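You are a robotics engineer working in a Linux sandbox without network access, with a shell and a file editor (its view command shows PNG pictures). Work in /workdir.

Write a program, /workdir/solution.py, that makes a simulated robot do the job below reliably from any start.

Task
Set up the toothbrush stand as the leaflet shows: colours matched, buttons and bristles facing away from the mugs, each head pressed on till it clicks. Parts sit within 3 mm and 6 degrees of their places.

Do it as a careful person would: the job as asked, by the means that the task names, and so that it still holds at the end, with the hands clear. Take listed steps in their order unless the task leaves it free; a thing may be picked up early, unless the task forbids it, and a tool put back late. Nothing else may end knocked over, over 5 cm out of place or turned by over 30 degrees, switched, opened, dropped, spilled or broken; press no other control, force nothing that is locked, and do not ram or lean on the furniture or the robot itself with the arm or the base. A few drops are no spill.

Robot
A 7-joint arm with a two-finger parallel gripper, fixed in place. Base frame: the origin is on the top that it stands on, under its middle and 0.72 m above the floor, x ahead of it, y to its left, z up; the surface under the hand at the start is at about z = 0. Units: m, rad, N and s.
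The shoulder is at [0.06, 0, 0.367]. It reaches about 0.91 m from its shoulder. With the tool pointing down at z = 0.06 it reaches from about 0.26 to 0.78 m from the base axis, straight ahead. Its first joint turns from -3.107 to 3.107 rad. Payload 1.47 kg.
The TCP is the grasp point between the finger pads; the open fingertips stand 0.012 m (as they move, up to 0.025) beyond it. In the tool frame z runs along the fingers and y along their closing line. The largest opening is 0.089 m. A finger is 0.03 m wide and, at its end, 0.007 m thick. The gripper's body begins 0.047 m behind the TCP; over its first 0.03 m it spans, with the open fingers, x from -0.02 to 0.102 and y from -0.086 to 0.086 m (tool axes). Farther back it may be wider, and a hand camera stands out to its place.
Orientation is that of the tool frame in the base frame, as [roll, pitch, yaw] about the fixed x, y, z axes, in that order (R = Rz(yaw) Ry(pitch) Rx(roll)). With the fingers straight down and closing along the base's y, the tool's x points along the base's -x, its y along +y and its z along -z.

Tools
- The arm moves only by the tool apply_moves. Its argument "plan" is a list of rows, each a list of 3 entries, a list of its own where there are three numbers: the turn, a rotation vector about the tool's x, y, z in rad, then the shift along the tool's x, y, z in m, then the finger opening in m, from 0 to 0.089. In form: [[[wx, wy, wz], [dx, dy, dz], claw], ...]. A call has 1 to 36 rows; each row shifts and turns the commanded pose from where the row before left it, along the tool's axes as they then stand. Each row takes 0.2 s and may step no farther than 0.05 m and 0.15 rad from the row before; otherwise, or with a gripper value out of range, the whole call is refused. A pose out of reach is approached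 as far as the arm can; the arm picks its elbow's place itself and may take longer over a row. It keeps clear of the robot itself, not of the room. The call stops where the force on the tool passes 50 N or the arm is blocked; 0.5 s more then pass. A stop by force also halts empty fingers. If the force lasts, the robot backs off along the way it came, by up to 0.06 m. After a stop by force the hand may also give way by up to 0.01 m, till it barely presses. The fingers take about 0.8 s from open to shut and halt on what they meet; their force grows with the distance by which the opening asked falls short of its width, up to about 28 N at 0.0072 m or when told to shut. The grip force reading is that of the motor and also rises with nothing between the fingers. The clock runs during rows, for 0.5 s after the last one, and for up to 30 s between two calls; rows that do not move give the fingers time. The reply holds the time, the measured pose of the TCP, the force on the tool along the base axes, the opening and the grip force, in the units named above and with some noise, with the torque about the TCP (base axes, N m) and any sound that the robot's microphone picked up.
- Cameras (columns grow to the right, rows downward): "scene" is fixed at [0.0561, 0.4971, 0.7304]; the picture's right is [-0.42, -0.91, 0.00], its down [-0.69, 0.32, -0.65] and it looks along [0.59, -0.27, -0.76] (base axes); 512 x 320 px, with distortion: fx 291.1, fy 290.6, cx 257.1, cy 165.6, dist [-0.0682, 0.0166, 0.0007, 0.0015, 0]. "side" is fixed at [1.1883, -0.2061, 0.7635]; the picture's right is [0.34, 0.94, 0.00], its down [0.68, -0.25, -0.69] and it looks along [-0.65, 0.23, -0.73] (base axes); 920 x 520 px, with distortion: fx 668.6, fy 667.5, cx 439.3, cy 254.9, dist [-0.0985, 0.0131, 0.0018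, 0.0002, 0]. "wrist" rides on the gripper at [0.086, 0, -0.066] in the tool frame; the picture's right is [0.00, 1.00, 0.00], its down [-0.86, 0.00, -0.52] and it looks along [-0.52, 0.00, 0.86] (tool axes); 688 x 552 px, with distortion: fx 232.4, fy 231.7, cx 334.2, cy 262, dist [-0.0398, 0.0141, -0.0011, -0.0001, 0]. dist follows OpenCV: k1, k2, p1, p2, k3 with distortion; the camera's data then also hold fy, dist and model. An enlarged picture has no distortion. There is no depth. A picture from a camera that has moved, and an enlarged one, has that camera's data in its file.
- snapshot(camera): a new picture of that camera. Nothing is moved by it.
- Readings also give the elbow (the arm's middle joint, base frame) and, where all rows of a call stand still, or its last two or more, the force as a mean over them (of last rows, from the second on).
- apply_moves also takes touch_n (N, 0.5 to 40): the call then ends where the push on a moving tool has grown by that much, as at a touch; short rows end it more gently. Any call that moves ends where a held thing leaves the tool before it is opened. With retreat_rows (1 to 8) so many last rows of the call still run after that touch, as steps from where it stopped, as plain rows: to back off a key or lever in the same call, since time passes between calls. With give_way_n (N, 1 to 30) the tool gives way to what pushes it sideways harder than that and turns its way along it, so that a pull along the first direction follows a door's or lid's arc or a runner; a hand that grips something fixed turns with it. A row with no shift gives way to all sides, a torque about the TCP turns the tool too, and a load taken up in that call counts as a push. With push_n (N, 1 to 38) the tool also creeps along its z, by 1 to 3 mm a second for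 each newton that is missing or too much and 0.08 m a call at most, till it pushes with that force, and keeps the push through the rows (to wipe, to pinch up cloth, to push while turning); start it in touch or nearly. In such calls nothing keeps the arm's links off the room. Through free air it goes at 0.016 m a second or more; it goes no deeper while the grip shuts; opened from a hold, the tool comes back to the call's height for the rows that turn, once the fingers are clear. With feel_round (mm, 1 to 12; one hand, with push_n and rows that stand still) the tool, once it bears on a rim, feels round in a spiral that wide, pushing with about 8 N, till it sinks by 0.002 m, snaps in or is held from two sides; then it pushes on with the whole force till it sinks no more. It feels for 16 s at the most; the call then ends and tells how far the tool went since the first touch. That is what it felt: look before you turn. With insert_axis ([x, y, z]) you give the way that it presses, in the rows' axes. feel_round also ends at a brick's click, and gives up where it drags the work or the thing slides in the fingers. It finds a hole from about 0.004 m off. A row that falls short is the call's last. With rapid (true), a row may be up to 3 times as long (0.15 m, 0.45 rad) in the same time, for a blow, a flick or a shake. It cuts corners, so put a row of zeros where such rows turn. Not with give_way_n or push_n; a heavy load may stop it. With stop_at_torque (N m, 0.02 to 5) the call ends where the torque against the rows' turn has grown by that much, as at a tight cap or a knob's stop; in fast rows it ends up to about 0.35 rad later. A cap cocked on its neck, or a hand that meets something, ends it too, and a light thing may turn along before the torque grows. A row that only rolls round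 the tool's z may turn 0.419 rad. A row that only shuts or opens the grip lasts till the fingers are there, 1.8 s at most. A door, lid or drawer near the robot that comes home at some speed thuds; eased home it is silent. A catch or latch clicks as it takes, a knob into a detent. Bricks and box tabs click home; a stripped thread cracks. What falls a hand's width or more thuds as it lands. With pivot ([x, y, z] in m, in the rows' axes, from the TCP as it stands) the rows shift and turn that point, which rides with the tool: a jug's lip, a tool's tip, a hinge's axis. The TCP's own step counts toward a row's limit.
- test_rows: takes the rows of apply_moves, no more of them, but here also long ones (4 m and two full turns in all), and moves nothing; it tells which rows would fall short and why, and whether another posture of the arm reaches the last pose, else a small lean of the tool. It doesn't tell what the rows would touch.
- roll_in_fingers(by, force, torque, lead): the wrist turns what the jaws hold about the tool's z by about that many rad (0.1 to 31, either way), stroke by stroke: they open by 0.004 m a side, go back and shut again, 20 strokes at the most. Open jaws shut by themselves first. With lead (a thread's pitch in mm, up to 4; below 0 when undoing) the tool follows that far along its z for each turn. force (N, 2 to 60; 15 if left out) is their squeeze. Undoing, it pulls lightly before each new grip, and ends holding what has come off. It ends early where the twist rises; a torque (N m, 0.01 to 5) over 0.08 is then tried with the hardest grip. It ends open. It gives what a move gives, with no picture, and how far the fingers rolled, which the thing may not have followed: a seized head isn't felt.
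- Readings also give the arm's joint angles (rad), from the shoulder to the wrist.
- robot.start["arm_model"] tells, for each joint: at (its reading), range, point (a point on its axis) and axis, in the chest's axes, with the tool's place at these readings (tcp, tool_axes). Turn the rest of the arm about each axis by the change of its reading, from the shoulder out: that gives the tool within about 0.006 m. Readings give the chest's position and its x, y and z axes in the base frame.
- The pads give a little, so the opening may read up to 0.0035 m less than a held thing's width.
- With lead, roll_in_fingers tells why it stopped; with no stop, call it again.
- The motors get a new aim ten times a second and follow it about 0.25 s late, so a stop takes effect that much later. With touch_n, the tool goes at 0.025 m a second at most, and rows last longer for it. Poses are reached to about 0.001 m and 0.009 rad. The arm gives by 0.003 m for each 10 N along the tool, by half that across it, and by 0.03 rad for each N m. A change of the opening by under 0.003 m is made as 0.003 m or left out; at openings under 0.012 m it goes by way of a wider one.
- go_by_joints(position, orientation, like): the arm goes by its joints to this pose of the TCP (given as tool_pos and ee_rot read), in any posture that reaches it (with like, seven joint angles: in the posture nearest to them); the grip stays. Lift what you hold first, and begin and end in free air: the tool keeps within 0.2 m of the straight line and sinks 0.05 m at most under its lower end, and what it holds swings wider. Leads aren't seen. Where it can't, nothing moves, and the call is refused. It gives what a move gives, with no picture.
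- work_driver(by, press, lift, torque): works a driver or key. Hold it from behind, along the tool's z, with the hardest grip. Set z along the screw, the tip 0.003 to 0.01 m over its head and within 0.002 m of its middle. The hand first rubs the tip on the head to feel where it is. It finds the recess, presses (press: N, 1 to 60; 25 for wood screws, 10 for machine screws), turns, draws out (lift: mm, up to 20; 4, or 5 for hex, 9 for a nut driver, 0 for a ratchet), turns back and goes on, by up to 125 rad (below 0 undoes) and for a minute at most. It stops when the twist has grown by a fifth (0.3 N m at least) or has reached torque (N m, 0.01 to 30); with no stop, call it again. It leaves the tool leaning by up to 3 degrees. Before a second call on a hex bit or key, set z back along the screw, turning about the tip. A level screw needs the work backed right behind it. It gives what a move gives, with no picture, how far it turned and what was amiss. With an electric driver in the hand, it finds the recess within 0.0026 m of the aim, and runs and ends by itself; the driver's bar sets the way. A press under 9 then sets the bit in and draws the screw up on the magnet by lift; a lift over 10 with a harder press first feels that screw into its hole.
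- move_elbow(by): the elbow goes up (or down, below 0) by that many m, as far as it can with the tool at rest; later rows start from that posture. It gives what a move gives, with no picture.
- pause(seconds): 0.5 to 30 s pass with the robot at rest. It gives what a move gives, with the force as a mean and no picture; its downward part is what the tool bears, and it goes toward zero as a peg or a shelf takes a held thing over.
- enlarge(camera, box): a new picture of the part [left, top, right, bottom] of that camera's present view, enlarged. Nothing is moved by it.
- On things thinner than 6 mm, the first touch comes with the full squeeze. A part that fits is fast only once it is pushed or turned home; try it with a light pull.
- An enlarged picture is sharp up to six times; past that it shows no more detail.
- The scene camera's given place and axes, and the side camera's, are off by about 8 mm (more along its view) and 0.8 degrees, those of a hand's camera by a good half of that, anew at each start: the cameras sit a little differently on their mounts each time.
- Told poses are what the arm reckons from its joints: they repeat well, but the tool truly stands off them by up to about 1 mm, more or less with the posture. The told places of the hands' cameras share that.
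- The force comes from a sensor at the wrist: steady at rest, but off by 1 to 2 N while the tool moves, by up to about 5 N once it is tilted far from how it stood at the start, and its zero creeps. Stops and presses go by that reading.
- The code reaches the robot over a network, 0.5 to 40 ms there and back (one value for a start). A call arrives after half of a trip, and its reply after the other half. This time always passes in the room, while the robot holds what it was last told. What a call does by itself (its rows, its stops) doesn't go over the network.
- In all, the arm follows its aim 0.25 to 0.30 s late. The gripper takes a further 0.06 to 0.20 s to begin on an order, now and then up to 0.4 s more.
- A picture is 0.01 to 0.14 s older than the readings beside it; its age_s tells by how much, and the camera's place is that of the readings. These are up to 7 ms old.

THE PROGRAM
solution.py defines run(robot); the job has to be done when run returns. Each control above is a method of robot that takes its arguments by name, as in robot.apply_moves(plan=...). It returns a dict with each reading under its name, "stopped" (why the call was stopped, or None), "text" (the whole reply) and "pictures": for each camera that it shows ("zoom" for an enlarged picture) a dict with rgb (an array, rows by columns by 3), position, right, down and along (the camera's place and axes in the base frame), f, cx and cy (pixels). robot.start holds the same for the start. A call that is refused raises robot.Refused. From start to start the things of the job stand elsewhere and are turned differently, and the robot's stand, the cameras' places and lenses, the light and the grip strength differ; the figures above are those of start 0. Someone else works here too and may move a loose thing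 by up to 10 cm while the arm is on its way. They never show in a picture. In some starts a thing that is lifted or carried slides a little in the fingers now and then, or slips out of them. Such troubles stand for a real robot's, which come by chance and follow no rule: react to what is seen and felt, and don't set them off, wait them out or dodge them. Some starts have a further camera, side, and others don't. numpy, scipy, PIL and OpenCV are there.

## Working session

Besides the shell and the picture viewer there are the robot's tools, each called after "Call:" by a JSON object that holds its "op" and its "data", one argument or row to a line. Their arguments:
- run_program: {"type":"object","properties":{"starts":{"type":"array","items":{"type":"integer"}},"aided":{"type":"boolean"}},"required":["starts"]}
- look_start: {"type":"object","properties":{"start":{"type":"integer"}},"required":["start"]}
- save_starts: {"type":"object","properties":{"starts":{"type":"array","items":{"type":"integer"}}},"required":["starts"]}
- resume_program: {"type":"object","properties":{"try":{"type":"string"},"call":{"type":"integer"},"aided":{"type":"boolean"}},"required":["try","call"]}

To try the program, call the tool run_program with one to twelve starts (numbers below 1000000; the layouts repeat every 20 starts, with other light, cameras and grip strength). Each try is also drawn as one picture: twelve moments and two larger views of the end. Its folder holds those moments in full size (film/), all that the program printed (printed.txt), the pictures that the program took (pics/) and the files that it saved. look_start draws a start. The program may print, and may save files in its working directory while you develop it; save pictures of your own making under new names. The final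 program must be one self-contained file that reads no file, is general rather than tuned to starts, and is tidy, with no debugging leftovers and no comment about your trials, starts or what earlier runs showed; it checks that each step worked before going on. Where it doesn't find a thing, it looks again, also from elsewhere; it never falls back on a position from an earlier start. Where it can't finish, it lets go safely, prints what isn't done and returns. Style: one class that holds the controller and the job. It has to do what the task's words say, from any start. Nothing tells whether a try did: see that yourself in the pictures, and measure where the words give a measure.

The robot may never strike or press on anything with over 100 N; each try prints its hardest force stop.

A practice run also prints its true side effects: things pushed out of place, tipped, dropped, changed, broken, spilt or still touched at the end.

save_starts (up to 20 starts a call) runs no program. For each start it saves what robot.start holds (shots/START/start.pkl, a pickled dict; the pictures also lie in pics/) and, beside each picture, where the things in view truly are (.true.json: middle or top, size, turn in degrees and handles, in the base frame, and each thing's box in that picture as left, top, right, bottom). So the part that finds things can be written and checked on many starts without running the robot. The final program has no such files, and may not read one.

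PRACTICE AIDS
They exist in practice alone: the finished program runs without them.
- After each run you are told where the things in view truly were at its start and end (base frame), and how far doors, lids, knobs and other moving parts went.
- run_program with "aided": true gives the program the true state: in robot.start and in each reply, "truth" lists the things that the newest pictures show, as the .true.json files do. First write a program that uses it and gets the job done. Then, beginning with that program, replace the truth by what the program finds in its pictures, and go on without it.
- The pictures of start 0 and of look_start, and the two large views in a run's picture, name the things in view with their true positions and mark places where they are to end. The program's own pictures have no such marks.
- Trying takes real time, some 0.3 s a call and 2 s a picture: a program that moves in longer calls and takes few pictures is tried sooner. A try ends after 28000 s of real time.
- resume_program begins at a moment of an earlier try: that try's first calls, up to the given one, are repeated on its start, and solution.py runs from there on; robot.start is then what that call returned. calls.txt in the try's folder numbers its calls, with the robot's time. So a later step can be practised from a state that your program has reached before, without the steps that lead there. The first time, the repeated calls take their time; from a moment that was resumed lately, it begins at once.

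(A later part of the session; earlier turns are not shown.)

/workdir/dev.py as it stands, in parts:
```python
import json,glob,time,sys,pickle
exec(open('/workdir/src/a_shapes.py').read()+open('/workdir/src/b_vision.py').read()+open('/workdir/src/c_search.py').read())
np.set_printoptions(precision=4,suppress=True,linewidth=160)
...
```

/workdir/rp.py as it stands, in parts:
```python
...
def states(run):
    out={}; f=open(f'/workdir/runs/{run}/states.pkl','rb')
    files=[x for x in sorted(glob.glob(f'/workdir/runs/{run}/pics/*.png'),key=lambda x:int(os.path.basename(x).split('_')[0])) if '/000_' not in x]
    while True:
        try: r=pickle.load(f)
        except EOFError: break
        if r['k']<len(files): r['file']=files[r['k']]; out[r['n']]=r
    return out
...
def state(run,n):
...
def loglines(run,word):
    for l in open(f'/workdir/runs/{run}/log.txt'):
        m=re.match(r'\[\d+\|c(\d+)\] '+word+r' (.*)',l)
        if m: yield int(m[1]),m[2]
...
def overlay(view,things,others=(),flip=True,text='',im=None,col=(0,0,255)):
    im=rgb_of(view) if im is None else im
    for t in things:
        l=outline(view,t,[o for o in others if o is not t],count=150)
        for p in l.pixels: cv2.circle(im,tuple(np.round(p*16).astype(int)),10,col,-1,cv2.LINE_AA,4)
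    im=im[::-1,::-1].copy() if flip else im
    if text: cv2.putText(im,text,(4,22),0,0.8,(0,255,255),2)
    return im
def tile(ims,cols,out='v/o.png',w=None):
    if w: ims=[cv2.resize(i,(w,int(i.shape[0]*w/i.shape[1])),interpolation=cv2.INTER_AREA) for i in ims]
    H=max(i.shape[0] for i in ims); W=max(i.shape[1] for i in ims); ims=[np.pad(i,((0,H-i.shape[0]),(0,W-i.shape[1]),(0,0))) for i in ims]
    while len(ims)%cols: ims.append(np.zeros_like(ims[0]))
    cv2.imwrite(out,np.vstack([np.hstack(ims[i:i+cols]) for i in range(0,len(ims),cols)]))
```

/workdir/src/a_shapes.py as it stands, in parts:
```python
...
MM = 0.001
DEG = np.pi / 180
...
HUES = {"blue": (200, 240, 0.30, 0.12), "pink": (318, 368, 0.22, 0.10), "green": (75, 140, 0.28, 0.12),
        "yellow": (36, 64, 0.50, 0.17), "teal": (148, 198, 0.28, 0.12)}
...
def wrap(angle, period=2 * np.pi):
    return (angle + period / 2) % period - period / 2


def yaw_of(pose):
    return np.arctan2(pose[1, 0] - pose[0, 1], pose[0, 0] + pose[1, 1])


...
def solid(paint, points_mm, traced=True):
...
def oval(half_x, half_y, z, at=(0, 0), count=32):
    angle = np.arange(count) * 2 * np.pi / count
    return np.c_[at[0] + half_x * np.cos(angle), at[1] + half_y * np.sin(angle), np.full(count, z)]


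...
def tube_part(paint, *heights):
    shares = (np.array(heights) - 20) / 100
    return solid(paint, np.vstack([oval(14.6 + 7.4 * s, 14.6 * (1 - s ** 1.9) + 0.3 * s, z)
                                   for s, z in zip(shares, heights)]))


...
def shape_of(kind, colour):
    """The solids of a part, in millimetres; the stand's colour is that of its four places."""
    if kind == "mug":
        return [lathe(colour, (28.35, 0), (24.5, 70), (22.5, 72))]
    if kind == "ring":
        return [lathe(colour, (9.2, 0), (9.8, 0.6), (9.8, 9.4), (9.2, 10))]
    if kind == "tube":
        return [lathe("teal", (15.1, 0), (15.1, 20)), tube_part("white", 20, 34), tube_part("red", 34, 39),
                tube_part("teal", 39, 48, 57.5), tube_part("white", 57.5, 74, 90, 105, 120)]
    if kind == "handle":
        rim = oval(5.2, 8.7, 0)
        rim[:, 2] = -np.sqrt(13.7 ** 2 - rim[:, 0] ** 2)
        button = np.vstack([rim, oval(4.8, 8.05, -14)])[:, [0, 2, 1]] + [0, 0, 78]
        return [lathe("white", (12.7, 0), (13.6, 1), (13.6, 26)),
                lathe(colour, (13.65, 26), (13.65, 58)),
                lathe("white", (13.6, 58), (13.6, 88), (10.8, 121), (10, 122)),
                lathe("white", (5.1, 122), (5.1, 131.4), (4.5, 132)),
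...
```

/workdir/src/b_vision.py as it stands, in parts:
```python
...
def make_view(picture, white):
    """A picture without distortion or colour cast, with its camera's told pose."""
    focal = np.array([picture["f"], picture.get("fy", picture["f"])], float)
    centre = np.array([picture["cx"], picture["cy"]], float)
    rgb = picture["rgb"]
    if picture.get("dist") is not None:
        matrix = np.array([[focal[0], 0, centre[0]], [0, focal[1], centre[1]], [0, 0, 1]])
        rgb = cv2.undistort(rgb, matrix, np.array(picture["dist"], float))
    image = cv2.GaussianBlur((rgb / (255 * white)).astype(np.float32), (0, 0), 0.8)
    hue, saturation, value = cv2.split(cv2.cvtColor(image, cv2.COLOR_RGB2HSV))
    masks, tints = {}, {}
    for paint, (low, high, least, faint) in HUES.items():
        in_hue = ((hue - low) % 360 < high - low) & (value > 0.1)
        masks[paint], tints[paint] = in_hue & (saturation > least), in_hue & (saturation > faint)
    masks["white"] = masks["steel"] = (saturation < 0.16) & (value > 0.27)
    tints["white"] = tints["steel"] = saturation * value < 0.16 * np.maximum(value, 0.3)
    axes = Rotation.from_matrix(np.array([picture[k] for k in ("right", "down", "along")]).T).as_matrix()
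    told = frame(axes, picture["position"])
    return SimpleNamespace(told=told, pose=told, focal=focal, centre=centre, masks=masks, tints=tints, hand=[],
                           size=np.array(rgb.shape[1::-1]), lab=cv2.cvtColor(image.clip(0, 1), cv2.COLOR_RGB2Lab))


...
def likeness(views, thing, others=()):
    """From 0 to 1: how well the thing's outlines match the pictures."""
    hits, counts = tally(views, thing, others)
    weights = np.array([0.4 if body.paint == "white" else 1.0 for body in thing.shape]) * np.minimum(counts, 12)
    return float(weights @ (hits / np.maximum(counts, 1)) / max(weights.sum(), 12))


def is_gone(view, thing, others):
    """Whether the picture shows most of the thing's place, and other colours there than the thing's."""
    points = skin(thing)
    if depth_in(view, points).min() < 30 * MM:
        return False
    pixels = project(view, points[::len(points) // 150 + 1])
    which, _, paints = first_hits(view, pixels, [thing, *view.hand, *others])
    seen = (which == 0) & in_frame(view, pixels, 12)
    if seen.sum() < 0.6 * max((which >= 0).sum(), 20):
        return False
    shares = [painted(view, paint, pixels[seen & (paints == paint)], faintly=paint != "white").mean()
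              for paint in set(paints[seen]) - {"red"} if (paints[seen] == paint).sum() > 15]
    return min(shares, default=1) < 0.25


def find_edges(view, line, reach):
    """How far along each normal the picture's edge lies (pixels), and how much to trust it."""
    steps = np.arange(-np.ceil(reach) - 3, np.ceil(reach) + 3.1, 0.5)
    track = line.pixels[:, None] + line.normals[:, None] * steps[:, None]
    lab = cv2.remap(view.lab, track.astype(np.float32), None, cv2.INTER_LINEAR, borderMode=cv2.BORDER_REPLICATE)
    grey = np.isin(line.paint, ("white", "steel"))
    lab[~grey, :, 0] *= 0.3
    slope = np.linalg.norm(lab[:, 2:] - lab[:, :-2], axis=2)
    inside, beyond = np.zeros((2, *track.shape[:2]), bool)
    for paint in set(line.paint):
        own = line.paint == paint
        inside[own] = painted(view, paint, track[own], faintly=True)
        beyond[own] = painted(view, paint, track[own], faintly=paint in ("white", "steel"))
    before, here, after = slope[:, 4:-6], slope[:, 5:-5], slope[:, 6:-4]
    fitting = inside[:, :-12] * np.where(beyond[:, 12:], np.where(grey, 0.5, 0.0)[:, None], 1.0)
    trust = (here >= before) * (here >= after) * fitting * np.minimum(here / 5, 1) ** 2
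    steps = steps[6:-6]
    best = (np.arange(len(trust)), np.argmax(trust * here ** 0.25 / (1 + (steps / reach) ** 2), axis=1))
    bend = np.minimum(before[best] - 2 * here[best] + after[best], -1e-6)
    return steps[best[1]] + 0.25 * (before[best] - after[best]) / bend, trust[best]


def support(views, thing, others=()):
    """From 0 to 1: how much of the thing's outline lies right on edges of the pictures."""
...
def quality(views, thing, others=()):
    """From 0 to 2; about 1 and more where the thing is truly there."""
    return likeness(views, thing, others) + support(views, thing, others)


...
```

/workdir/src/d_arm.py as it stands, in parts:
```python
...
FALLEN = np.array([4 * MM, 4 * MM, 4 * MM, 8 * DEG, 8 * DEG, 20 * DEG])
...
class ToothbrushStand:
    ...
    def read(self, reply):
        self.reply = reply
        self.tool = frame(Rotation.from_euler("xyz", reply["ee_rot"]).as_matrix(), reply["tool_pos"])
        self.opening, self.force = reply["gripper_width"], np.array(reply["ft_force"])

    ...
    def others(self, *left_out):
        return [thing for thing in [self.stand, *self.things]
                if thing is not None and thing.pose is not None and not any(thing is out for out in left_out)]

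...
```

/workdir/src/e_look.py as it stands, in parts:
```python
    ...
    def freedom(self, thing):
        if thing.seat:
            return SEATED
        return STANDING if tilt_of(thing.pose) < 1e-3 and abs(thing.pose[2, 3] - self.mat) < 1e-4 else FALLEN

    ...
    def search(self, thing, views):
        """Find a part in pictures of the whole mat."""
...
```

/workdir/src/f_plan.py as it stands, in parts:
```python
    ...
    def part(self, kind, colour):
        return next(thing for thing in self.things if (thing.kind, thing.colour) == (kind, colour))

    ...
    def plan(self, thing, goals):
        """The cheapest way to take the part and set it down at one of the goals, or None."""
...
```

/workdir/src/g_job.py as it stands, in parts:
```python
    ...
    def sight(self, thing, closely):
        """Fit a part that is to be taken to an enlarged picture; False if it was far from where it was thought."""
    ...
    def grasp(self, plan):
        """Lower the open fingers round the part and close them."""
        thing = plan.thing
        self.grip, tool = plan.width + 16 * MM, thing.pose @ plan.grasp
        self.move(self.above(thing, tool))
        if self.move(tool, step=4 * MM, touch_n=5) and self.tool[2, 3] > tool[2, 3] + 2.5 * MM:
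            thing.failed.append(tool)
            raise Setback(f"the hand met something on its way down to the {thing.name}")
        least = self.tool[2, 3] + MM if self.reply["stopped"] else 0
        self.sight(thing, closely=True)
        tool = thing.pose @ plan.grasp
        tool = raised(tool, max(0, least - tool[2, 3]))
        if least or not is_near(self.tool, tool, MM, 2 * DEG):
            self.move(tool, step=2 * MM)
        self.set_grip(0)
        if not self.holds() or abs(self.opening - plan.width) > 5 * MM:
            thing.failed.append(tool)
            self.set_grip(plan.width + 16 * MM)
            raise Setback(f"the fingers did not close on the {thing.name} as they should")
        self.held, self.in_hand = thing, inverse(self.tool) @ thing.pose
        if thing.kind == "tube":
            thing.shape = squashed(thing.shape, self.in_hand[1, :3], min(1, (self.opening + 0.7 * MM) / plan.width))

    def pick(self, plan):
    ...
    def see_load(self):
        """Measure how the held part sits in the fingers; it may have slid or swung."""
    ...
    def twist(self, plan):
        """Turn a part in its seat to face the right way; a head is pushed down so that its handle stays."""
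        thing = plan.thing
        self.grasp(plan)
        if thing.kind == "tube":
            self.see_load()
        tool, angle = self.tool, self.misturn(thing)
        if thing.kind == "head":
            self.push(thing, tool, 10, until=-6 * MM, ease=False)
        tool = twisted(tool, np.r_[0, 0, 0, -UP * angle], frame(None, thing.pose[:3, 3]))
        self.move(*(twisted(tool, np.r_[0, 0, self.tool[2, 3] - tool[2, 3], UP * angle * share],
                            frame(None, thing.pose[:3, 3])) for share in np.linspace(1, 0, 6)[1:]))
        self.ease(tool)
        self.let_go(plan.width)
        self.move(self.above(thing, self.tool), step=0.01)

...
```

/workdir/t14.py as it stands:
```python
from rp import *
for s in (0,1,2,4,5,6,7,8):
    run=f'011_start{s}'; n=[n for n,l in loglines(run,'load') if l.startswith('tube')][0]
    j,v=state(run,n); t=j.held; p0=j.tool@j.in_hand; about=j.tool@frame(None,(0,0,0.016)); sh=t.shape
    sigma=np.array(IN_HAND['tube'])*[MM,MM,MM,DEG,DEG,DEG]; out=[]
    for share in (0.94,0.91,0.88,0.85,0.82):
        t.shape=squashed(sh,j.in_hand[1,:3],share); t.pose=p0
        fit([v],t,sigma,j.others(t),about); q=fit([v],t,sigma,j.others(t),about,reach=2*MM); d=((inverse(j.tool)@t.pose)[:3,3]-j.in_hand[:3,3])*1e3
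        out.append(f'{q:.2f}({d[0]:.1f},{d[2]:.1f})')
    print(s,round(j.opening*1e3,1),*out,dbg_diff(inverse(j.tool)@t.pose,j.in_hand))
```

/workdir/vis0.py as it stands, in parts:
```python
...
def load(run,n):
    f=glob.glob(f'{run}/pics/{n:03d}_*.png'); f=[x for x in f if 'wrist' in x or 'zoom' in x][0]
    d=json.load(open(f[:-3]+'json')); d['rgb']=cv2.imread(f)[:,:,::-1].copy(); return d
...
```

```bash
cd /workdir && cat > t15.py <<'E'
from rp import *
L=pickle.load(open('layouts.pkl','rb')); ims=[]
for s in (0,1,2,4,5,6,7,8):
    run=f'011_start{s}'; tr=[p for k,c,p in L[s][1] if k=='tube'][0]; out=[]
    for i,n in enumerate([n for n,l in loglines(run,'sight') if l.startswith('tube')][:2]):
        j,v=state(run,n); t=j.part('tube',None)
        if i: t.pose=p
        j.sight(t,closely=bool(i)); p=t.pose
        out.append(f"q{quality([v],t,j.others(t)):.2f} {((p-tr)[:2,3]*1e3).round(1)} {wrap(yaw_of(p)-yaw_of(tr),np.pi)/DEG:.1f}")
        if i==0: ims.append(overlay(v,[t],j.others())[:,170:520])
    print(s,*out,sep=' | ')
tile(ims,8,w=250)
E
python3 t15.py
```

```text
0 | q1.55 [-0.  -0.6] -2.0 | q1.40 [-0.2 -0.2] 0.9
1 | q1.52 [ 0.3 -0.4] -2.1 | q1.43 [ 0.6 -0.3] -2.6
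2 | q1.43 [-1.3  0.5] 1.4 | q1.32 [-0.9 -0.3] -0.3
4 | q1.30 [ 1.7 -1.2] 2.1 | q1.34 [ 2.2 -1.9] 2.5
5 | q1.52 [-1.   0.1] -1.0 | q1.49 [-0.7  0.4] -2.4
6 | q1.48 [-0.2 -1.1] 0.9 | q1.40 [-0.1 -0.9] -0.2
7 | q1.44 [-0.4 -2.2] -0.7 | q1.35 [ 0.1 -2.2] -1.2
8 | q1.56 [ 0.6 -0.4] 0.3 | q1.37 [ 0.8 -0.3] 0.7
```

View /workdir/v/o.png

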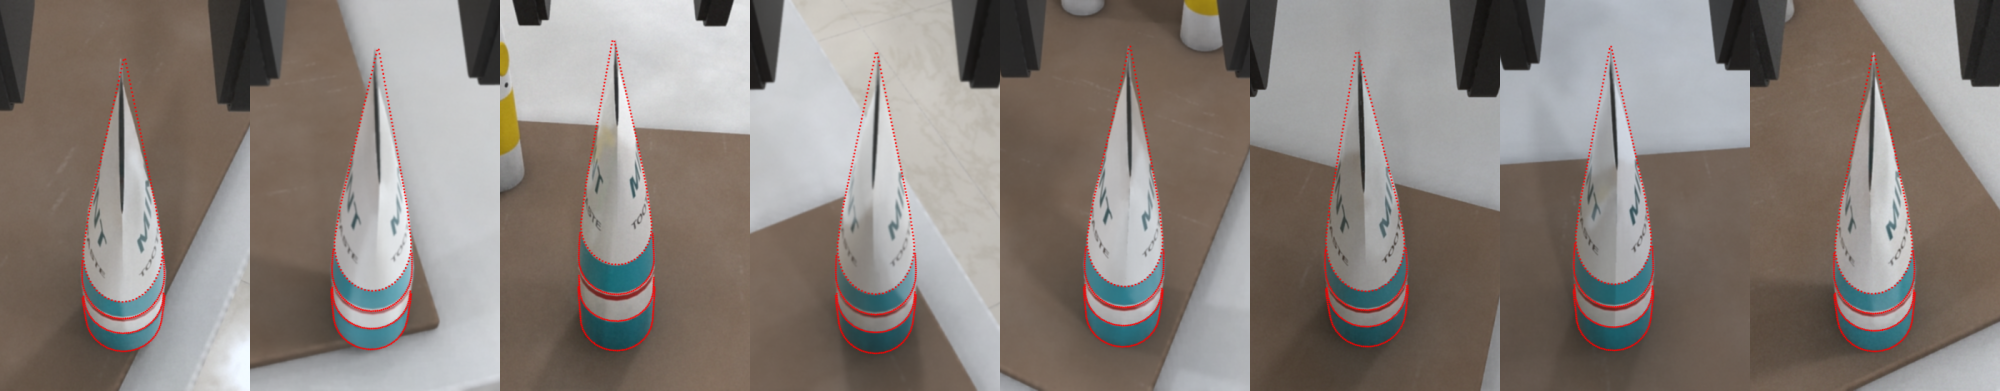

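```bash
cd /workdir && cat > t16.py <<'E'
from rp import *
ims=[]
for s,w,k in ((0,'sight',0),(5,'sight',0),(5,'sight',1),(1,'placed',0)):
    run=f'011_start{s}'; n=[n for n,l in loglines(run,w) if l.startswith('tube')][k]
    j,v=state(run,n); t=j.part('tube',None); j.sight(t,closely=bool(k))
    im=overlay(v,[t],j.others())[30:400,250:450]; ims.append(cv2.resize(im,None,fx=2.4,fy=2.4,interpolation=cv2.INTER_CUBIC))
tile(ims,4)
E
python3 t16.py
```

```text
(no output)
```

View /workdir/v/o.png

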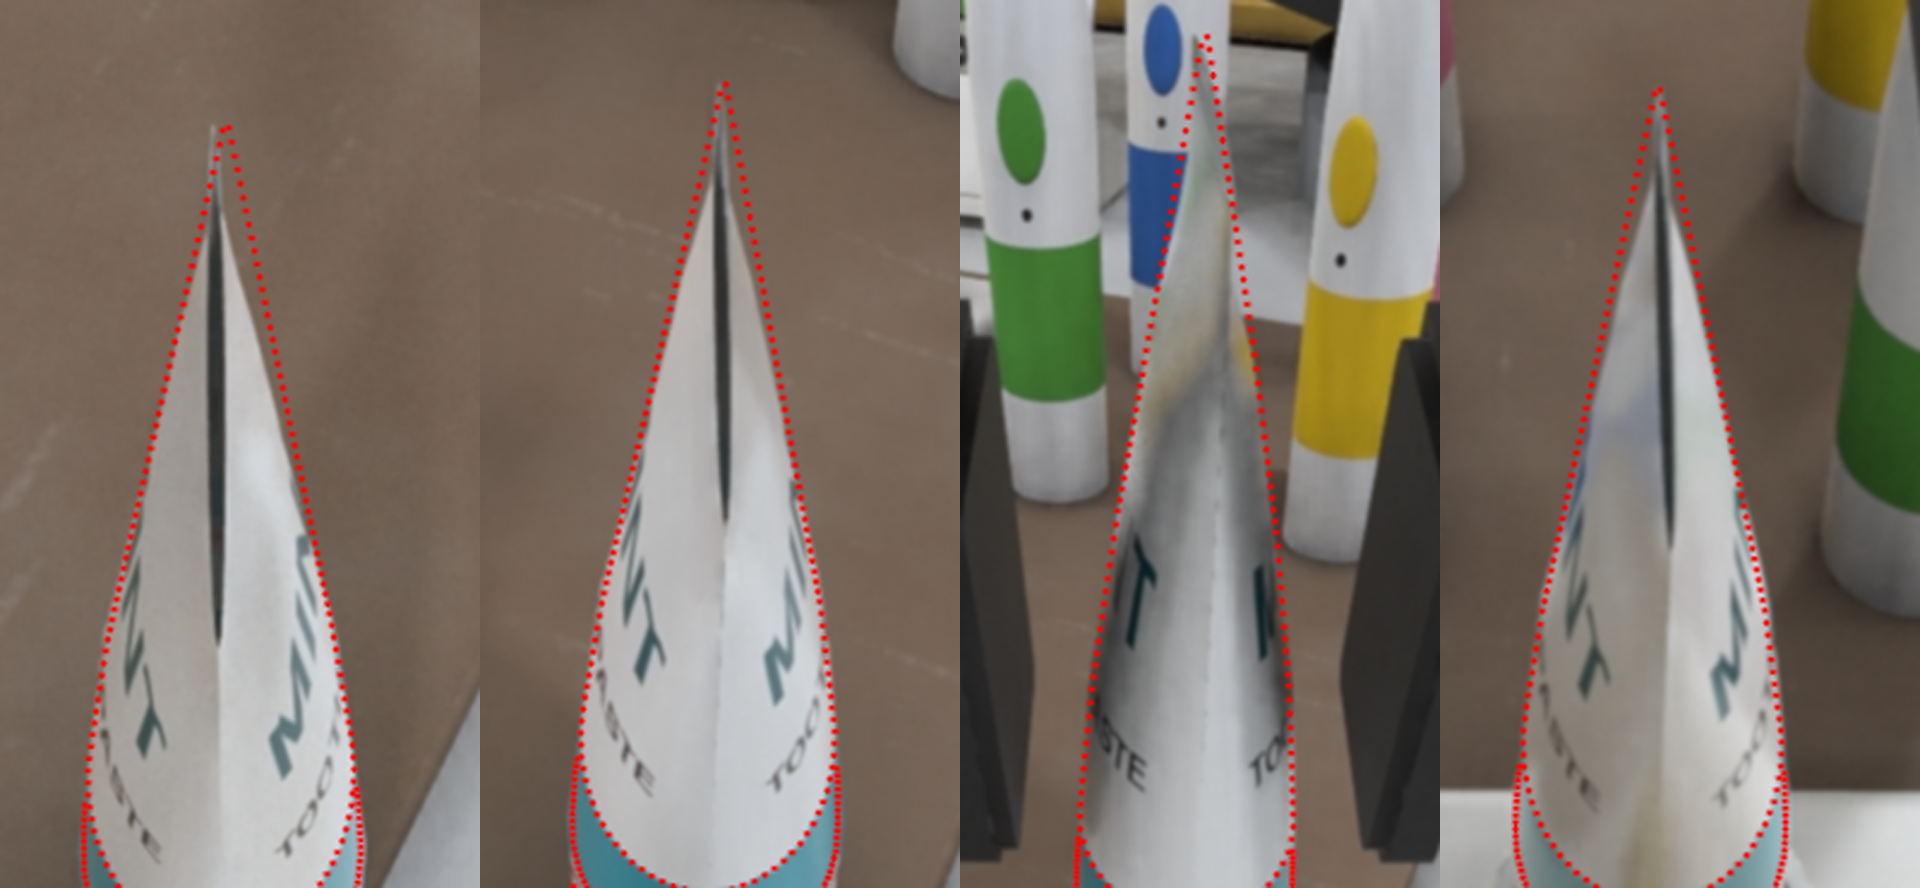

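```bash
cd /workdir && python3 - <<'E'
def sub(path, old, new, count=1):
    s=open(path).read(); assert s.count(old)>=1,(path,old); open(path,'w').write(s.replace(old,new,count))
sub('src/a_shapes.py','''    shares = (np.array(heights) - 20) / 100
    return solid(paint, np.vstack([oval(14.6 + 7.4 * s, 14.6 * (1 - s ** 1.9) + 0.3 * s, z)
                                   for s, z in zip(shares, heights)]))''','''    return solid(paint, np.vstack([oval(13.1 + 0.074 * z, 0.6 + TP[0] * max(0, 1 - ((z - 20) / TP[1]) ** TP[2]), z)
                                   for z in heights]))
TP = [14.0, 93, 2.0]''')
sub('src/a_shapes.py','tube_part("teal", 39, 48, 57.5), tube_part("white", 57.5, 74, 90, 105, 120)]','''tube_part("teal", 39, 48, 57.5), tube_part("white", 57.5, 72, 86, 100, 20 + TP[1]),
                tube_part("white", 20 + TP[1], 119.8), tube_part("dark", 119.8, 120)]''')
sub('src/b_vision.py','''    axes = Rotation''','''    masks["dark"], tints["dark"] = value < 0.3, tints["white"] & (value < 0.45)
    axes = Rotation''')
sub('src/b_vision.py','''    grey = np.isin(line.paint, ("white", "steel"))
    lab[~grey, :, 0] *= 0.3''','''    grey = np.isin(line.paint, ("white", "steel"))
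    lab[np.isin(line.paint, list(HUES)), :, 0] *= 0.3''')
sub('src/b_vision.py','0.4 if body.paint == "white" else 1.0','1.0 if body.paint in HUES else 0.4')
sub('src/b_vision.py','set(paints[seen]) - {"red"}','set(paints[seen]) - {"red", "dark"}')
sub('src/g_job.py','min(1, (self.opening + 0.7 * MM) / plan.width))','0.87)')
sub('src/g_job.py','''        if thing.kind == "tube":
            self.see_load()
        tool, angle''','''        tool, angle''')
E
cat > t17.py <<'E'
from rp import *
import rp
L=pickle.load(open('layouts.pkl','rb')); data=[]
for s in (0,1,2,4,5,6,7,8):
    run=f'011_start{s}'; tr=[p for k,c,p in L[s][1] if k=='tube'][0]
    n=[n for n,l in loglines(run,'sight') if l.startswith('tube')][0]
    j,v=state(run,n); data.append((j,v,tr,j.part('tube',None).pose))
for tp in ([14,93,2.0],[14,93,2.3],[14,93,1.8],[14,90,2.0],[14,90,2.3],[14,90,2.6],[14,96,2.0],[14.4,93,2.0],[14.4,90,2.2],[14.4,96,1.8]):
    rp.TP[:]=tp; shape_of.cache_clear(); q=[]; e=[]
    for j,v,tr,p0 in data:
        t=j.part('tube',None); t.shape=shape_of('tube',None); t.pose=p0; j.sight(t,closely=False)
        q.append(support([v],t,j.others(t))); e.append(wrap(yaw_of(t.pose)-yaw_of(tr),np.pi)/DEG)
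    print(tp,np.mean(q).round(3),np.round(e,1))
E
python3 t17.py
```

```text
[14, 93, 2.0] 0.672 [ 0.3  0.2  0.1  0.6  0.1 -0.1 -0.4  0.4]
[14, 93, 2.3] 0.72 [ 0.3 -0.1  0.2  0.4 -0.2 -0.1 -0.4  0.4]
[14, 93, 1.8] 0.59 [ 0.3  0.2  0.2  0.3  0.1 -0.1 -0.3  0.4]
[14, 90, 2.0] 0.63 [ 0.4  0.5  0.1  0.5  0.3 -0.1 -0.3  0.5]
[14, 90, 2.3] 0.689 [ 0.2  0.2  0.2  0.4  0.1 -0.1 -0.4  0.5]
[14, 90, 2.6] 0.669 [ 0.3  0.   0.2  0.2 -0.  -0.1 -0.3  0.5]
[14, 96, 2.0] 0.701 [ 0.3 -0.1  0.2  0.7 -0.1 -0.  -0.3  0.4]
[14.4, 93, 2.0] 0.724 [ 0.2  0.   0.2  0.6 -0.1 -0.1 -0.4  0.3]
[14.4, 90, 2.2] 0.687 [ 0.3  0.3  0.3  0.5  0.  -0.  -0.2  0.4]
[14.4, 96, 1.8] 0.696 [ 0.3 -0.   0.3  0.7 -0.1 -0.  -0.3  0.4]
```

```bash
cd /workdir && python3 - <<'E'
def sub(path, old, new, count=1):
    s=open(path).read(); assert s.count(old)>=1,(path,old); open(path,'w').write(s.replace(old,new,count))
sub('src/a_shapes.py','0.6 + TP[0] * max(0, 1 - ((z - 20) / TP[1]) ** TP[2])','0.6 + 14.3 * max(0, 1 - ((z - 20) / 93) ** 2.15)')
sub('src/a_shapes.py','\nTP = [14.0, 93, 2.0]','')
sub('src/a_shapes.py','''100, 20 + TP[1]),
                tube_part("white", 20 + TP[1], 119.8)''','''100, 113),
                tube_part("white", 113, 119.8)''')
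E
python3 t14.py; cat > t18.py <<'E'
# survey searches replayed
from rp import *
import rp
L=pickle.load(open('layouts.pkl','rb'))
for s in map(int,sys.argv[1:]):
    run=f'011_start{s}'; S=states(run); n0=min(n for n,r in S.items() if r['things'])
    j,_=state(run,n0); cor=j.correction; wide=[]
    for n,r in S.items():
        if n<n0 and 'zoom' not in r['file']:
            _,v=state(run,n); v.pose=v.told@cor; wide.append(v)
    for t in j.things: t.pose=None
    t0=time.time(); out=[]
    for t in j.things:
        j.search(t,wide)
        if t.pose is None: out.append(f'{t.name} NONE'); continue
        tr=min((p for k,c,p in L[s%20][1] if k==t.kind and (c==t.colour or not t.colour)),key=lambda p:np.linalg.norm(p[:2,3]-t.pose[:2,3]))
        e=np.linalg.norm(tr[:3,3]-t.pose[:3,3])*1e3
        out.append(f"{t.kind[:2]} {quality(wide,t,j.others(t)):.2f}"+(f' !e{e:.0f}' if e>2.5 else '')+(' FALLEN' if j.freedom(t) is FALLEN else ''))
    print(s,len(wide),f'{time.time()-t0:.0f}s',', '.join(out),flush=True)
E
(python3 t18.py 0 1 2 4 > d1.txt 2>&1 & python3 t18.py 5 6 7 8 > d2.txt 2>&1; wait); cat d1.txt d2.txt
```

```text
0 16.0 0.88(-0.9,0.8) 1.14(-1.6,1.5) 1.26(-1.8,2.3) 1.30(-0.1,-1.1) 1.32(1.3,-3.6) d[1.3, -0.3, -3.6] r[1.6, -0.8, 0.6]
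1 16.3 0.92(-1.6,2.7) 1.32(-1.0,1.4) 1.35(-0.5,0.9) 1.31(-0.0,-0.3) 0.97(0.3,-0.7) d[0.3, 1.9, -0.7] r[-1.0, -0.8, -6.6]
2 17.8 0.92(-2.1,1.3) 0.98(-2.1,1.3) 1.10(-2.0,1.3) 1.14(-2.0,1.3) 0.97(-1.9,1.2) d[-1.9, 1.1, 1.2] r[-3.3, -2.2, -8.3]
4 15.8 0.90(-0.2,-0.9) 1.02(-0.6,-0.4) 1.19(-0.4,-0.6) 1.24(0.1,-1.1) 1.28(1.3,-2.9) d[1.3, -0.9, -2.9] r[1.1, -0.9, 0.8]
5 16.0 0.94(-0.3,-0.9) 1.15(-0.9,-0.0) 1.27(0.0,-1.7) 1.29(0.9,-3.2) 1.22(1.6,-4.1) d[1.6, -0.1, -4.1] r[-1.0, -0.9, -0.6]
6 16.4 0.95(-0.6,0.4) 1.12(-1.3,1.5) 1.23(-1.1,0.9) 1.25(-0.4,-0.5) 1.25(0.5,-2.4) d[0.5, -0.5, -2.4] r[1.8, -0.9, 5.6]
7 16.8 1.15(-2.8,5.3) 1.18(-1.7,2.2) 1.29(-0.8,-0.0) 1.34(0.2,-2.0) 1.37(1.1,-3.6) d[1.1, 0.6, -3.6] r[-0.1, -1.2, 3.0]
8 16.3 1.00(-1.8,2.6) 1.29(-1.9,2.9) 1.30(-1.1,1.2) 1.29(-0.2,-0.6) 1.22(0.5,-1.2) d[0.5, 0.7, -1.2] r[-0.9, -0.5, -0.9]
0 7 15s mu 1.69, mu 1.55, mu 1.78, mu 1.66, ha 1.56, ha 1.46 !e3, ha 1.65, ha 1.54 !e3, ri 1.86, ri 1.66, ri 1.85, ri 1.68, tu 1.39, he 1.48, he 1.45, he 1.40, he 1.15
1 7 19s mu 1.81, mu 1.33, mu 1.80, mu 1.76, ha 1.49, ha 1.29, ha 1.56, ha 1.50, ri 1.84, ri 1.47, ri 1.84, ri 1.77, tu 1.36, he 1.36, he 1.31, he 1.24, he 1.08 FALLEN
2 7 14s mu 1.72, mu 1.48, mu 1.77, mu 1.73, ha 1.60, ha 1.33, ha 1.61, ha 1.40, ri 1.82, ri 1.56, ri 1.75, ri 1.70, tu 1.52, he 1.30, he 1.41, he 1.30, he 1.12
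4 7 20s mu 1.52, mu 1.31, mu 1.52, mu 1.68, ha 1.33, ha 1.22, ha 1.48, ha 1.36, ri 1.84, ri 1.40, ri 1.81, ri 1.62, tu 1.21, he 1.09, he 1.08, he 1.07, he 1.04 !e3 FALLEN
5 7 15s mu 1.59, mu 1.62, mu 1.64, mu 1.69, ha 1.53, ha 1.41, ha 1.66, ha 1.52, ri 1.84, ri 1.54, ri 1.84, ri 1.75, tu 1.34, he 1.50, he 1.41, he 1.39, he 1.23
6 7 15s mu 1.58, mu 1.64, mu 1.86, mu 1.68, ha 1.71, ha 1.50, ha 1.67, ha 1.61, ri 1.84, ri 1.80, ri 1.85, ri 1.70, tu 1.54, he 1.63, he 1.56, he 1.54, he 1.18
7 7 15s mu 1.51, mu 1.41, mu 1.80, mu 1.72, ha 1.51, ha 1.34, ha 1.62, ha 1.41, ri 1.76, ri 1.43, ri 1.79, ri 1.82, tu 1.55, he 1.39, he 1.38, he 1.26, he 1.15
8 7 15s mu 1.79, mu 1.58, mu 1.76, mu 1.71, ha 1.55, ha 1.42, ha 1.60, ha 1.61, ri 1.88, ri 1.66, ri 1.83, ri 1.82, tu 1.44, he 1.51, he 1.45, he 1.42, he 1.09
```

```bash
cd /workdir && ls && wc -l src/*.py && cat build.py && cat src/a_shapes.py
```

```text
build.py
cal0.npy
cal_fixf.npy
cal_freef,sp.npy
cal_freef.npy
d1.txt
d2.txt
dev.py
dry.py
ds.py
h.txt
layouts.pkl
lg.py
lib0.py
m_parts.py
m_rect.py
m_stand.py
mklay.py
mont.py
pics
rp.py
runs
sheet.py
shots
solution.py
src
src_011
start0
t1.py
t10.py
t11.py
t12.py
t13.py
t14.py
t15.py
t16.py
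t17.py
t18.py
t2.py
t3.py
t4.py
t5.py
t6.py
t7.py
t8.py
t9.py
v
vis0.py
x_env.py
x_survey.py
  256 src/a_shapes.py
  222 src/b_vision.py
  176 src/c_search.py
  261 src/d_arm.py
   43 src/dbg.py
  185 src/e_look.py
  145 src/f_plan.py
  353 src/g_job.py
    3 src/z_run.py
 1644 total
import sys,glob
final='final' in sys.argv
s=''.join(open(f).read() for f in sorted(glob.glob('/workdir/src/[a-z]_*.py')))
if final: s=''.join(l for l in s.splitlines(True) if '#DBG' not in l)
else:
    s+=open('/workdir/src/dbg.py').read()
    for a in sys.argv[1:]: s+='\n'+open(a).read()
open('/workdir/solution.py','w').write(s)
compile(s,'solution.py','exec')
"""Set up the toothbrush stand in the leaflet's order: mugs, toothpaste, handles, rings, heads.

Every part is a few convex solids whose outlines are fitted to the pictures of the hand camera.
A part's frame has its origin in the middle of its foot and z up; buttons and bristles face -y.
The stand's frame has x along the row, toward the toothpaste, and y toward the mugs.
"""
from contextlib import suppress
from functools import lru_cache
from itertools import permutations, product
from types import SimpleNamespace

import cv2
import numpy as np
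from scipy.spatial import ConvexHull, cKDTree
from scipy.spatial.transform import Rotation

MM = 0.001
DEG = np.pi / 180
UP = np.array([0.0, 0.0, 1.0])
OPEN = 0.089
TRIES = 8

COLOURS = ("blue", "pink", "green", "yellow")
ORDER = ("mug", "tube", "handle", "ring", "head")
# Hue from and to (degrees), least saturation, and least saturation under a sheen, after white balance.
HUES = {"blue": (200, 240, 0.30, 0.12), "pink": (318, 368, 0.22, 0.10), "green": (75, 140, 0.28, 0.12),
        "yellow": (36, 64, 0.50, 0.17), "teal": (148, 198, 0.28, 0.12)}

PLATE = 18 * MM
ROW = (-105 * MM, -35 * MM, 35 * MM, 105 * MM)
PAD_Y = 65 * MM
CUP = (163 * MM, 58 * MM)
SHOULDER, NECK, SHAFT = 122 * MM, 132 * MM, 151 * MM
HEIGHT = {"mug": 72 * MM, "tube": 120 * MM, "handle": SHAFT, "ring": 10 * MM, "head": 76 * MM}
# The turn about its axis after which a part looks the same again.
PERIOD = {"mug": 15 * DEG, "tube": np.pi, "handle": 2 * np.pi, "ring": 15 * DEG, "head": 2 * np.pi}
ROUND = ("mug", "ring")


def frame(axes=None, origin=(0, 0, 0)):
    pose = np.eye(4)
    if axes is not None:
        pose[:3, :3] = axes
    pose[:3, 3] = origin
    return pose


def turn(vector):
    return cv2.Rodrigues(np.asarray(vector, float))[0]


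def turn_between(a, b):
    """Rotation vector, in the outer axes, that takes pose a to pose b."""
    return Rotation.from_matrix(b[:3, :3] @ a[:3, :3].T).as_rotvec()


def is_near(a, b, shift, angle):
    return np.linalg.norm(a[:3, 3] - b[:3, 3]) < shift and np.linalg.norm(turn_between(a, b)) < angle


def upright(x, y, z, yaw=0.0):
    return frame(turn(UP * yaw), (x, y, z))


def shifted(pose, by):
    return frame(pose[:3, :3], pose[:3, 3] + by)


def raised(pose, by):
    return shifted(pose, UP * by)


def twisted(pose, twist, about):
    """The pose after a shift and a turn (six numbers) in the frame `about`."""
    return about @ frame(turn(twist[3:]), twist[:3]) @ inverse(about) @ pose


def inverse(pose):
    return frame(pose[:3, :3].T, -pose[:3, :3].T @ pose[:3, 3])


def carry(pose, points):
    return np.asarray(points) @ pose[:3, :3].T + pose[:3, 3]


def wrap(angle, period=2 * np.pi):
    return (angle + period / 2) % period - period / 2


def yaw_of(pose):
    return np.arctan2(pose[1, 0] - pose[0, 1], pose[0, 0] + pose[1, 1])


def tilt_of(pose):
    return np.arccos(np.clip(pose[2, 2], -1, 1))


def heading_of(tool):
    return np.arctan2(tool[1, 1], tool[0, 1]) - np.pi / 2


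def pointing(heading, lean):
    """Tool axes with the camera looking toward `heading` and the fingers swung that way by `lean`."""
    return turn(UP * heading) @ np.diag([-1.0, 1.0, -1.0]) @ turn([0, -lean, 0])


def solid(paint, points_mm, traced=True):
    points = np.asarray(points_mm, float) * MM
    hull = ConvexHull(points)
    middle = (points.min(0) + points.max(0)) / 2
    return SimpleNamespace(paint=paint, traced=traced and paint != "red", points=points[hull.vertices],
                           faces=points[hull.simplices], planes=np.unique(hull.equations.round(7), axis=0),
                           middle=middle, radius=np.linalg.norm(points - middle, axis=1).max())


def oval(half_x, half_y, z, at=(0, 0), count=32):
    angle = np.arange(count) * 2 * np.pi / count
    return np.c_[at[0] + half_x * np.cos(angle), at[1] + half_y * np.sin(angle), np.full(count, z)]


def lathe(paint, *profile, at=(0, 0), traced=True):
    return solid(paint, np.vstack([oval(r, r, z, at) for r, z in profile]), traced)


def block(paint, xs, ys, zs, traced=True):
    return solid(paint, list(product(xs, ys, zs)), traced)


def rounded_block(paint, xs, ys, zs, radius):
    ball = np.array([p for p in product((-1, 0, 1), repeat=3) if any(p)], float)
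    ball *= radius / np.linalg.norm(ball, axis=1, keepdims=True)
    corners = product(*[(low + radius, high - radius) for low, high in (xs, ys, zs)])
    return solid(paint, np.vstack([ball + corner for corner in corners]))


def tube_part(paint, *heights):
    return solid(paint, np.vstack([oval(13.1 + 0.074 * z, 0.6 + 14.3 * max(0, 1 - ((z - 20) / 93) ** 2.15), z)
                                   for z in heights]))


@lru_cache(maxsize=None)
def shape_of(kind, colour):
    """The solids of a part, in millimetres; the stand's colour is that of its four places."""
    if kind == "mug":
        return [lathe(colour, (28.35, 0), (24.5, 70), (22.5, 72))]
    if kind == "ring":
        return [lathe(colour, (9.2, 0), (9.8, 0.6), (9.8, 9.4), (9.2, 10))]
    if kind == "tube":
        return [lathe("teal", (15.1, 0), (15.1, 20)), tube_part("white", 20, 34), tube_part("red", 34, 39),
                tube_part("teal", 39, 48, 57.5), tube_part("white", 57.5, 72, 86, 100, 113),
                tube_part("white", 113, 119.8), tube_part("dark", 119.8, 120)]
    if kind == "handle":
        rim = oval(5.2, 8.7, 0)
        rim[:, 2] = -np.sqrt(13.7 ** 2 - rim[:, 0] ** 2)
        button = np.vstack([rim, oval(4.8, 8.05, -14)])[:, [0, 2, 1]] + [0, 0, 78]
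        return [lathe("white", (12.7, 0), (13.6, 1), (13.6, 26)),
                lathe(colour, (13.65, 26), (13.65, 58)),
                lathe("white", (13.6, 58), (13.6, 88), (10.8, 121), (10, 122)),
                lathe("white", (5.1, 122), (5.1, 131.4), (4.5, 132)),
                lathe("steel", (3, 132), (3, 149.5), (1.8, 151)),
                solid(colour, button)]
    if kind == "head":
        return [lathe("white", (6.8, 0), (7.25, 0.5), (7.25, 18), (3.8, 40)),
                lathe("white", (3.8, 40), (3.4, 53)),
                rounded_block("white", (-5.9, 5.9), (-2.5, 2.85), (52, 76), 2.3),
                block("white", (-4.1, 4.1), (-11.1, -2.5), (54.4, 63.3)),
                block("teal", (-4.1, 4.1), (-11.1, -2.5), (63.3, 66.4)),
                block("white", (-4.1, 4.1), (-11.1, -2.5), (66.4, 74.5))]
    solids = [block("white", (-145, 189), (-25, 101), (-18, 0), traced=False),
              lathe("white", (19.5, 0), (19.5, 14), at=np.divide(CUP, MM), traced=False)]
    for x, paint in zip(np.divide(ROW, MM), colour):
        solids.append(lathe(paint, (23.65, 0), (22.25, 7.2), at=(x, PAD_Y / MM)))
        solids.append(lathe(paint, (17.9, 0), (17.9, 21.4), (17.2, 22.1), at=(x, 0)))
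    return solids


def squashed(shape, across, share):
    """The solids pressed together to this share of their size along the direction `across`."""
    scale = np.eye(3) - (1 - share) * np.outer(across, across)
    return [solid(body.paint, body.points @ scale / MM) for body in shape]


def fingertip(opening):
    """How far the fingertips stand beyond the TCP; they swing on links as they close."""
    return np.sqrt(0.055 ** 2 - (opening / 2 - 0.009) ** 2) - 0.030


@lru_cache(maxsize=None)
def hand_shape(opening):
    """The solids of the gripper in the tool frame, the two pads first."""
    tip, half = fingertip(opening) / MM, opening / 2 / MM
    pad = [*product((-13, 13), (0, 7), (1,)), *product((-15, 15), (0, 8), (-3,)), *product((-15, 15), (0, 10), (-37,))]
    knuckle = [*product((-14, 14), (4, 14), (-16,)), *product((-14, 14), (4, 27), (-46,)),
               *product((-15, 15), (10, 41), (-62,))]
    link = [*product((-15, 15), (10, 41), (-62,)), *product((-15, 15), (30 - half, 55 - half), (-95 - tip,))]
    fingers = [solid("hand", (np.array(points) + [0, half, tip]) * [1, side, 1])
               for points in (pad, knuckle, link) for side in (-1, 1)]
    return fingers + [solid("hand", [*product((-20, 20), (-36, 36), (-45,)), *product((-21, 21), (-54, 54), (-60,)),
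                                     *product((-38, 38), (-45, 45), (-150,))]),
                      block("hand", (-57, -30), (-22, 22), (-130, -81))]


CAMERA_BODY = [solid("hand", [(x, y, z) for x, z in ((74, -71), (94, -59), (108, -82), (88, -94)) for y in (-18, 18)]),
               solid("hand", [*product((20,), (-6, 6), (-125, -105)), *product((75,), (-6, 6), (-92, -72))])]


def spread_over(solids, gap):
    """Points spread over the solids' surfaces."""
    points = []
    for face in np.concatenate([body.faces for body in solids]):
        count = int(np.ptp(face, axis=0).max() / gap) + 1
        a, b = np.triu_indices(count + 1)
        points.append(np.c_[a, b - a, count - b] @ face / count)
    points = np.vstack(points)
    points = points[np.argsort(-np.hypot(points[:, 0], points[:, 1]) - points[:, 2])]
    return points[np.unique((points // gap).astype(int), axis=0, return_index=True)[1]]


@lru_cache(maxsize=None)
def skin_of(kind, colour):
    return spread_over(shape_of(kind, colour), (8 if kind == "stand" else 4) * MM)


@lru_cache(maxsize=None)
def hand_skin(opening):
    return spread_over(hand_shape(opening) + CAMERA_BODY, 8 * MM)


def skin(thing, pose=None):
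    return carry(thing.pose if pose is None else pose, skin_of(thing.kind, thing.colour))


def distance_to(solids, points):
    """A lower bound of the least distance from the points to the solids."""
    least = np.inf
    for body in solids:
        near = points[np.linalg.norm(points - body.middle, axis=1) < body.radius + 0.05]
        if len(near):
            least = min(least, (near @ body.planes[:, :3].T + body.planes[:, 3]).max(1).min())
    return least


def lowest(solids, pose):
    return min(carry(pose, body.points)[:, 2].min() for body in solids)


def new_thing(kind, colour, pose=None):
    return SimpleNamespace(kind=kind, colour=colour, pose=pose, shape=shape_of(kind, colour),
                           name=f"{colour} {kind}" if colour in COLOURS else kind, seat=None,
                           done=False, clicked=False, tries=0, failed=[])


def is_lying(thing):
    return tilt_of(thing.pose) > 35 * DEG
```

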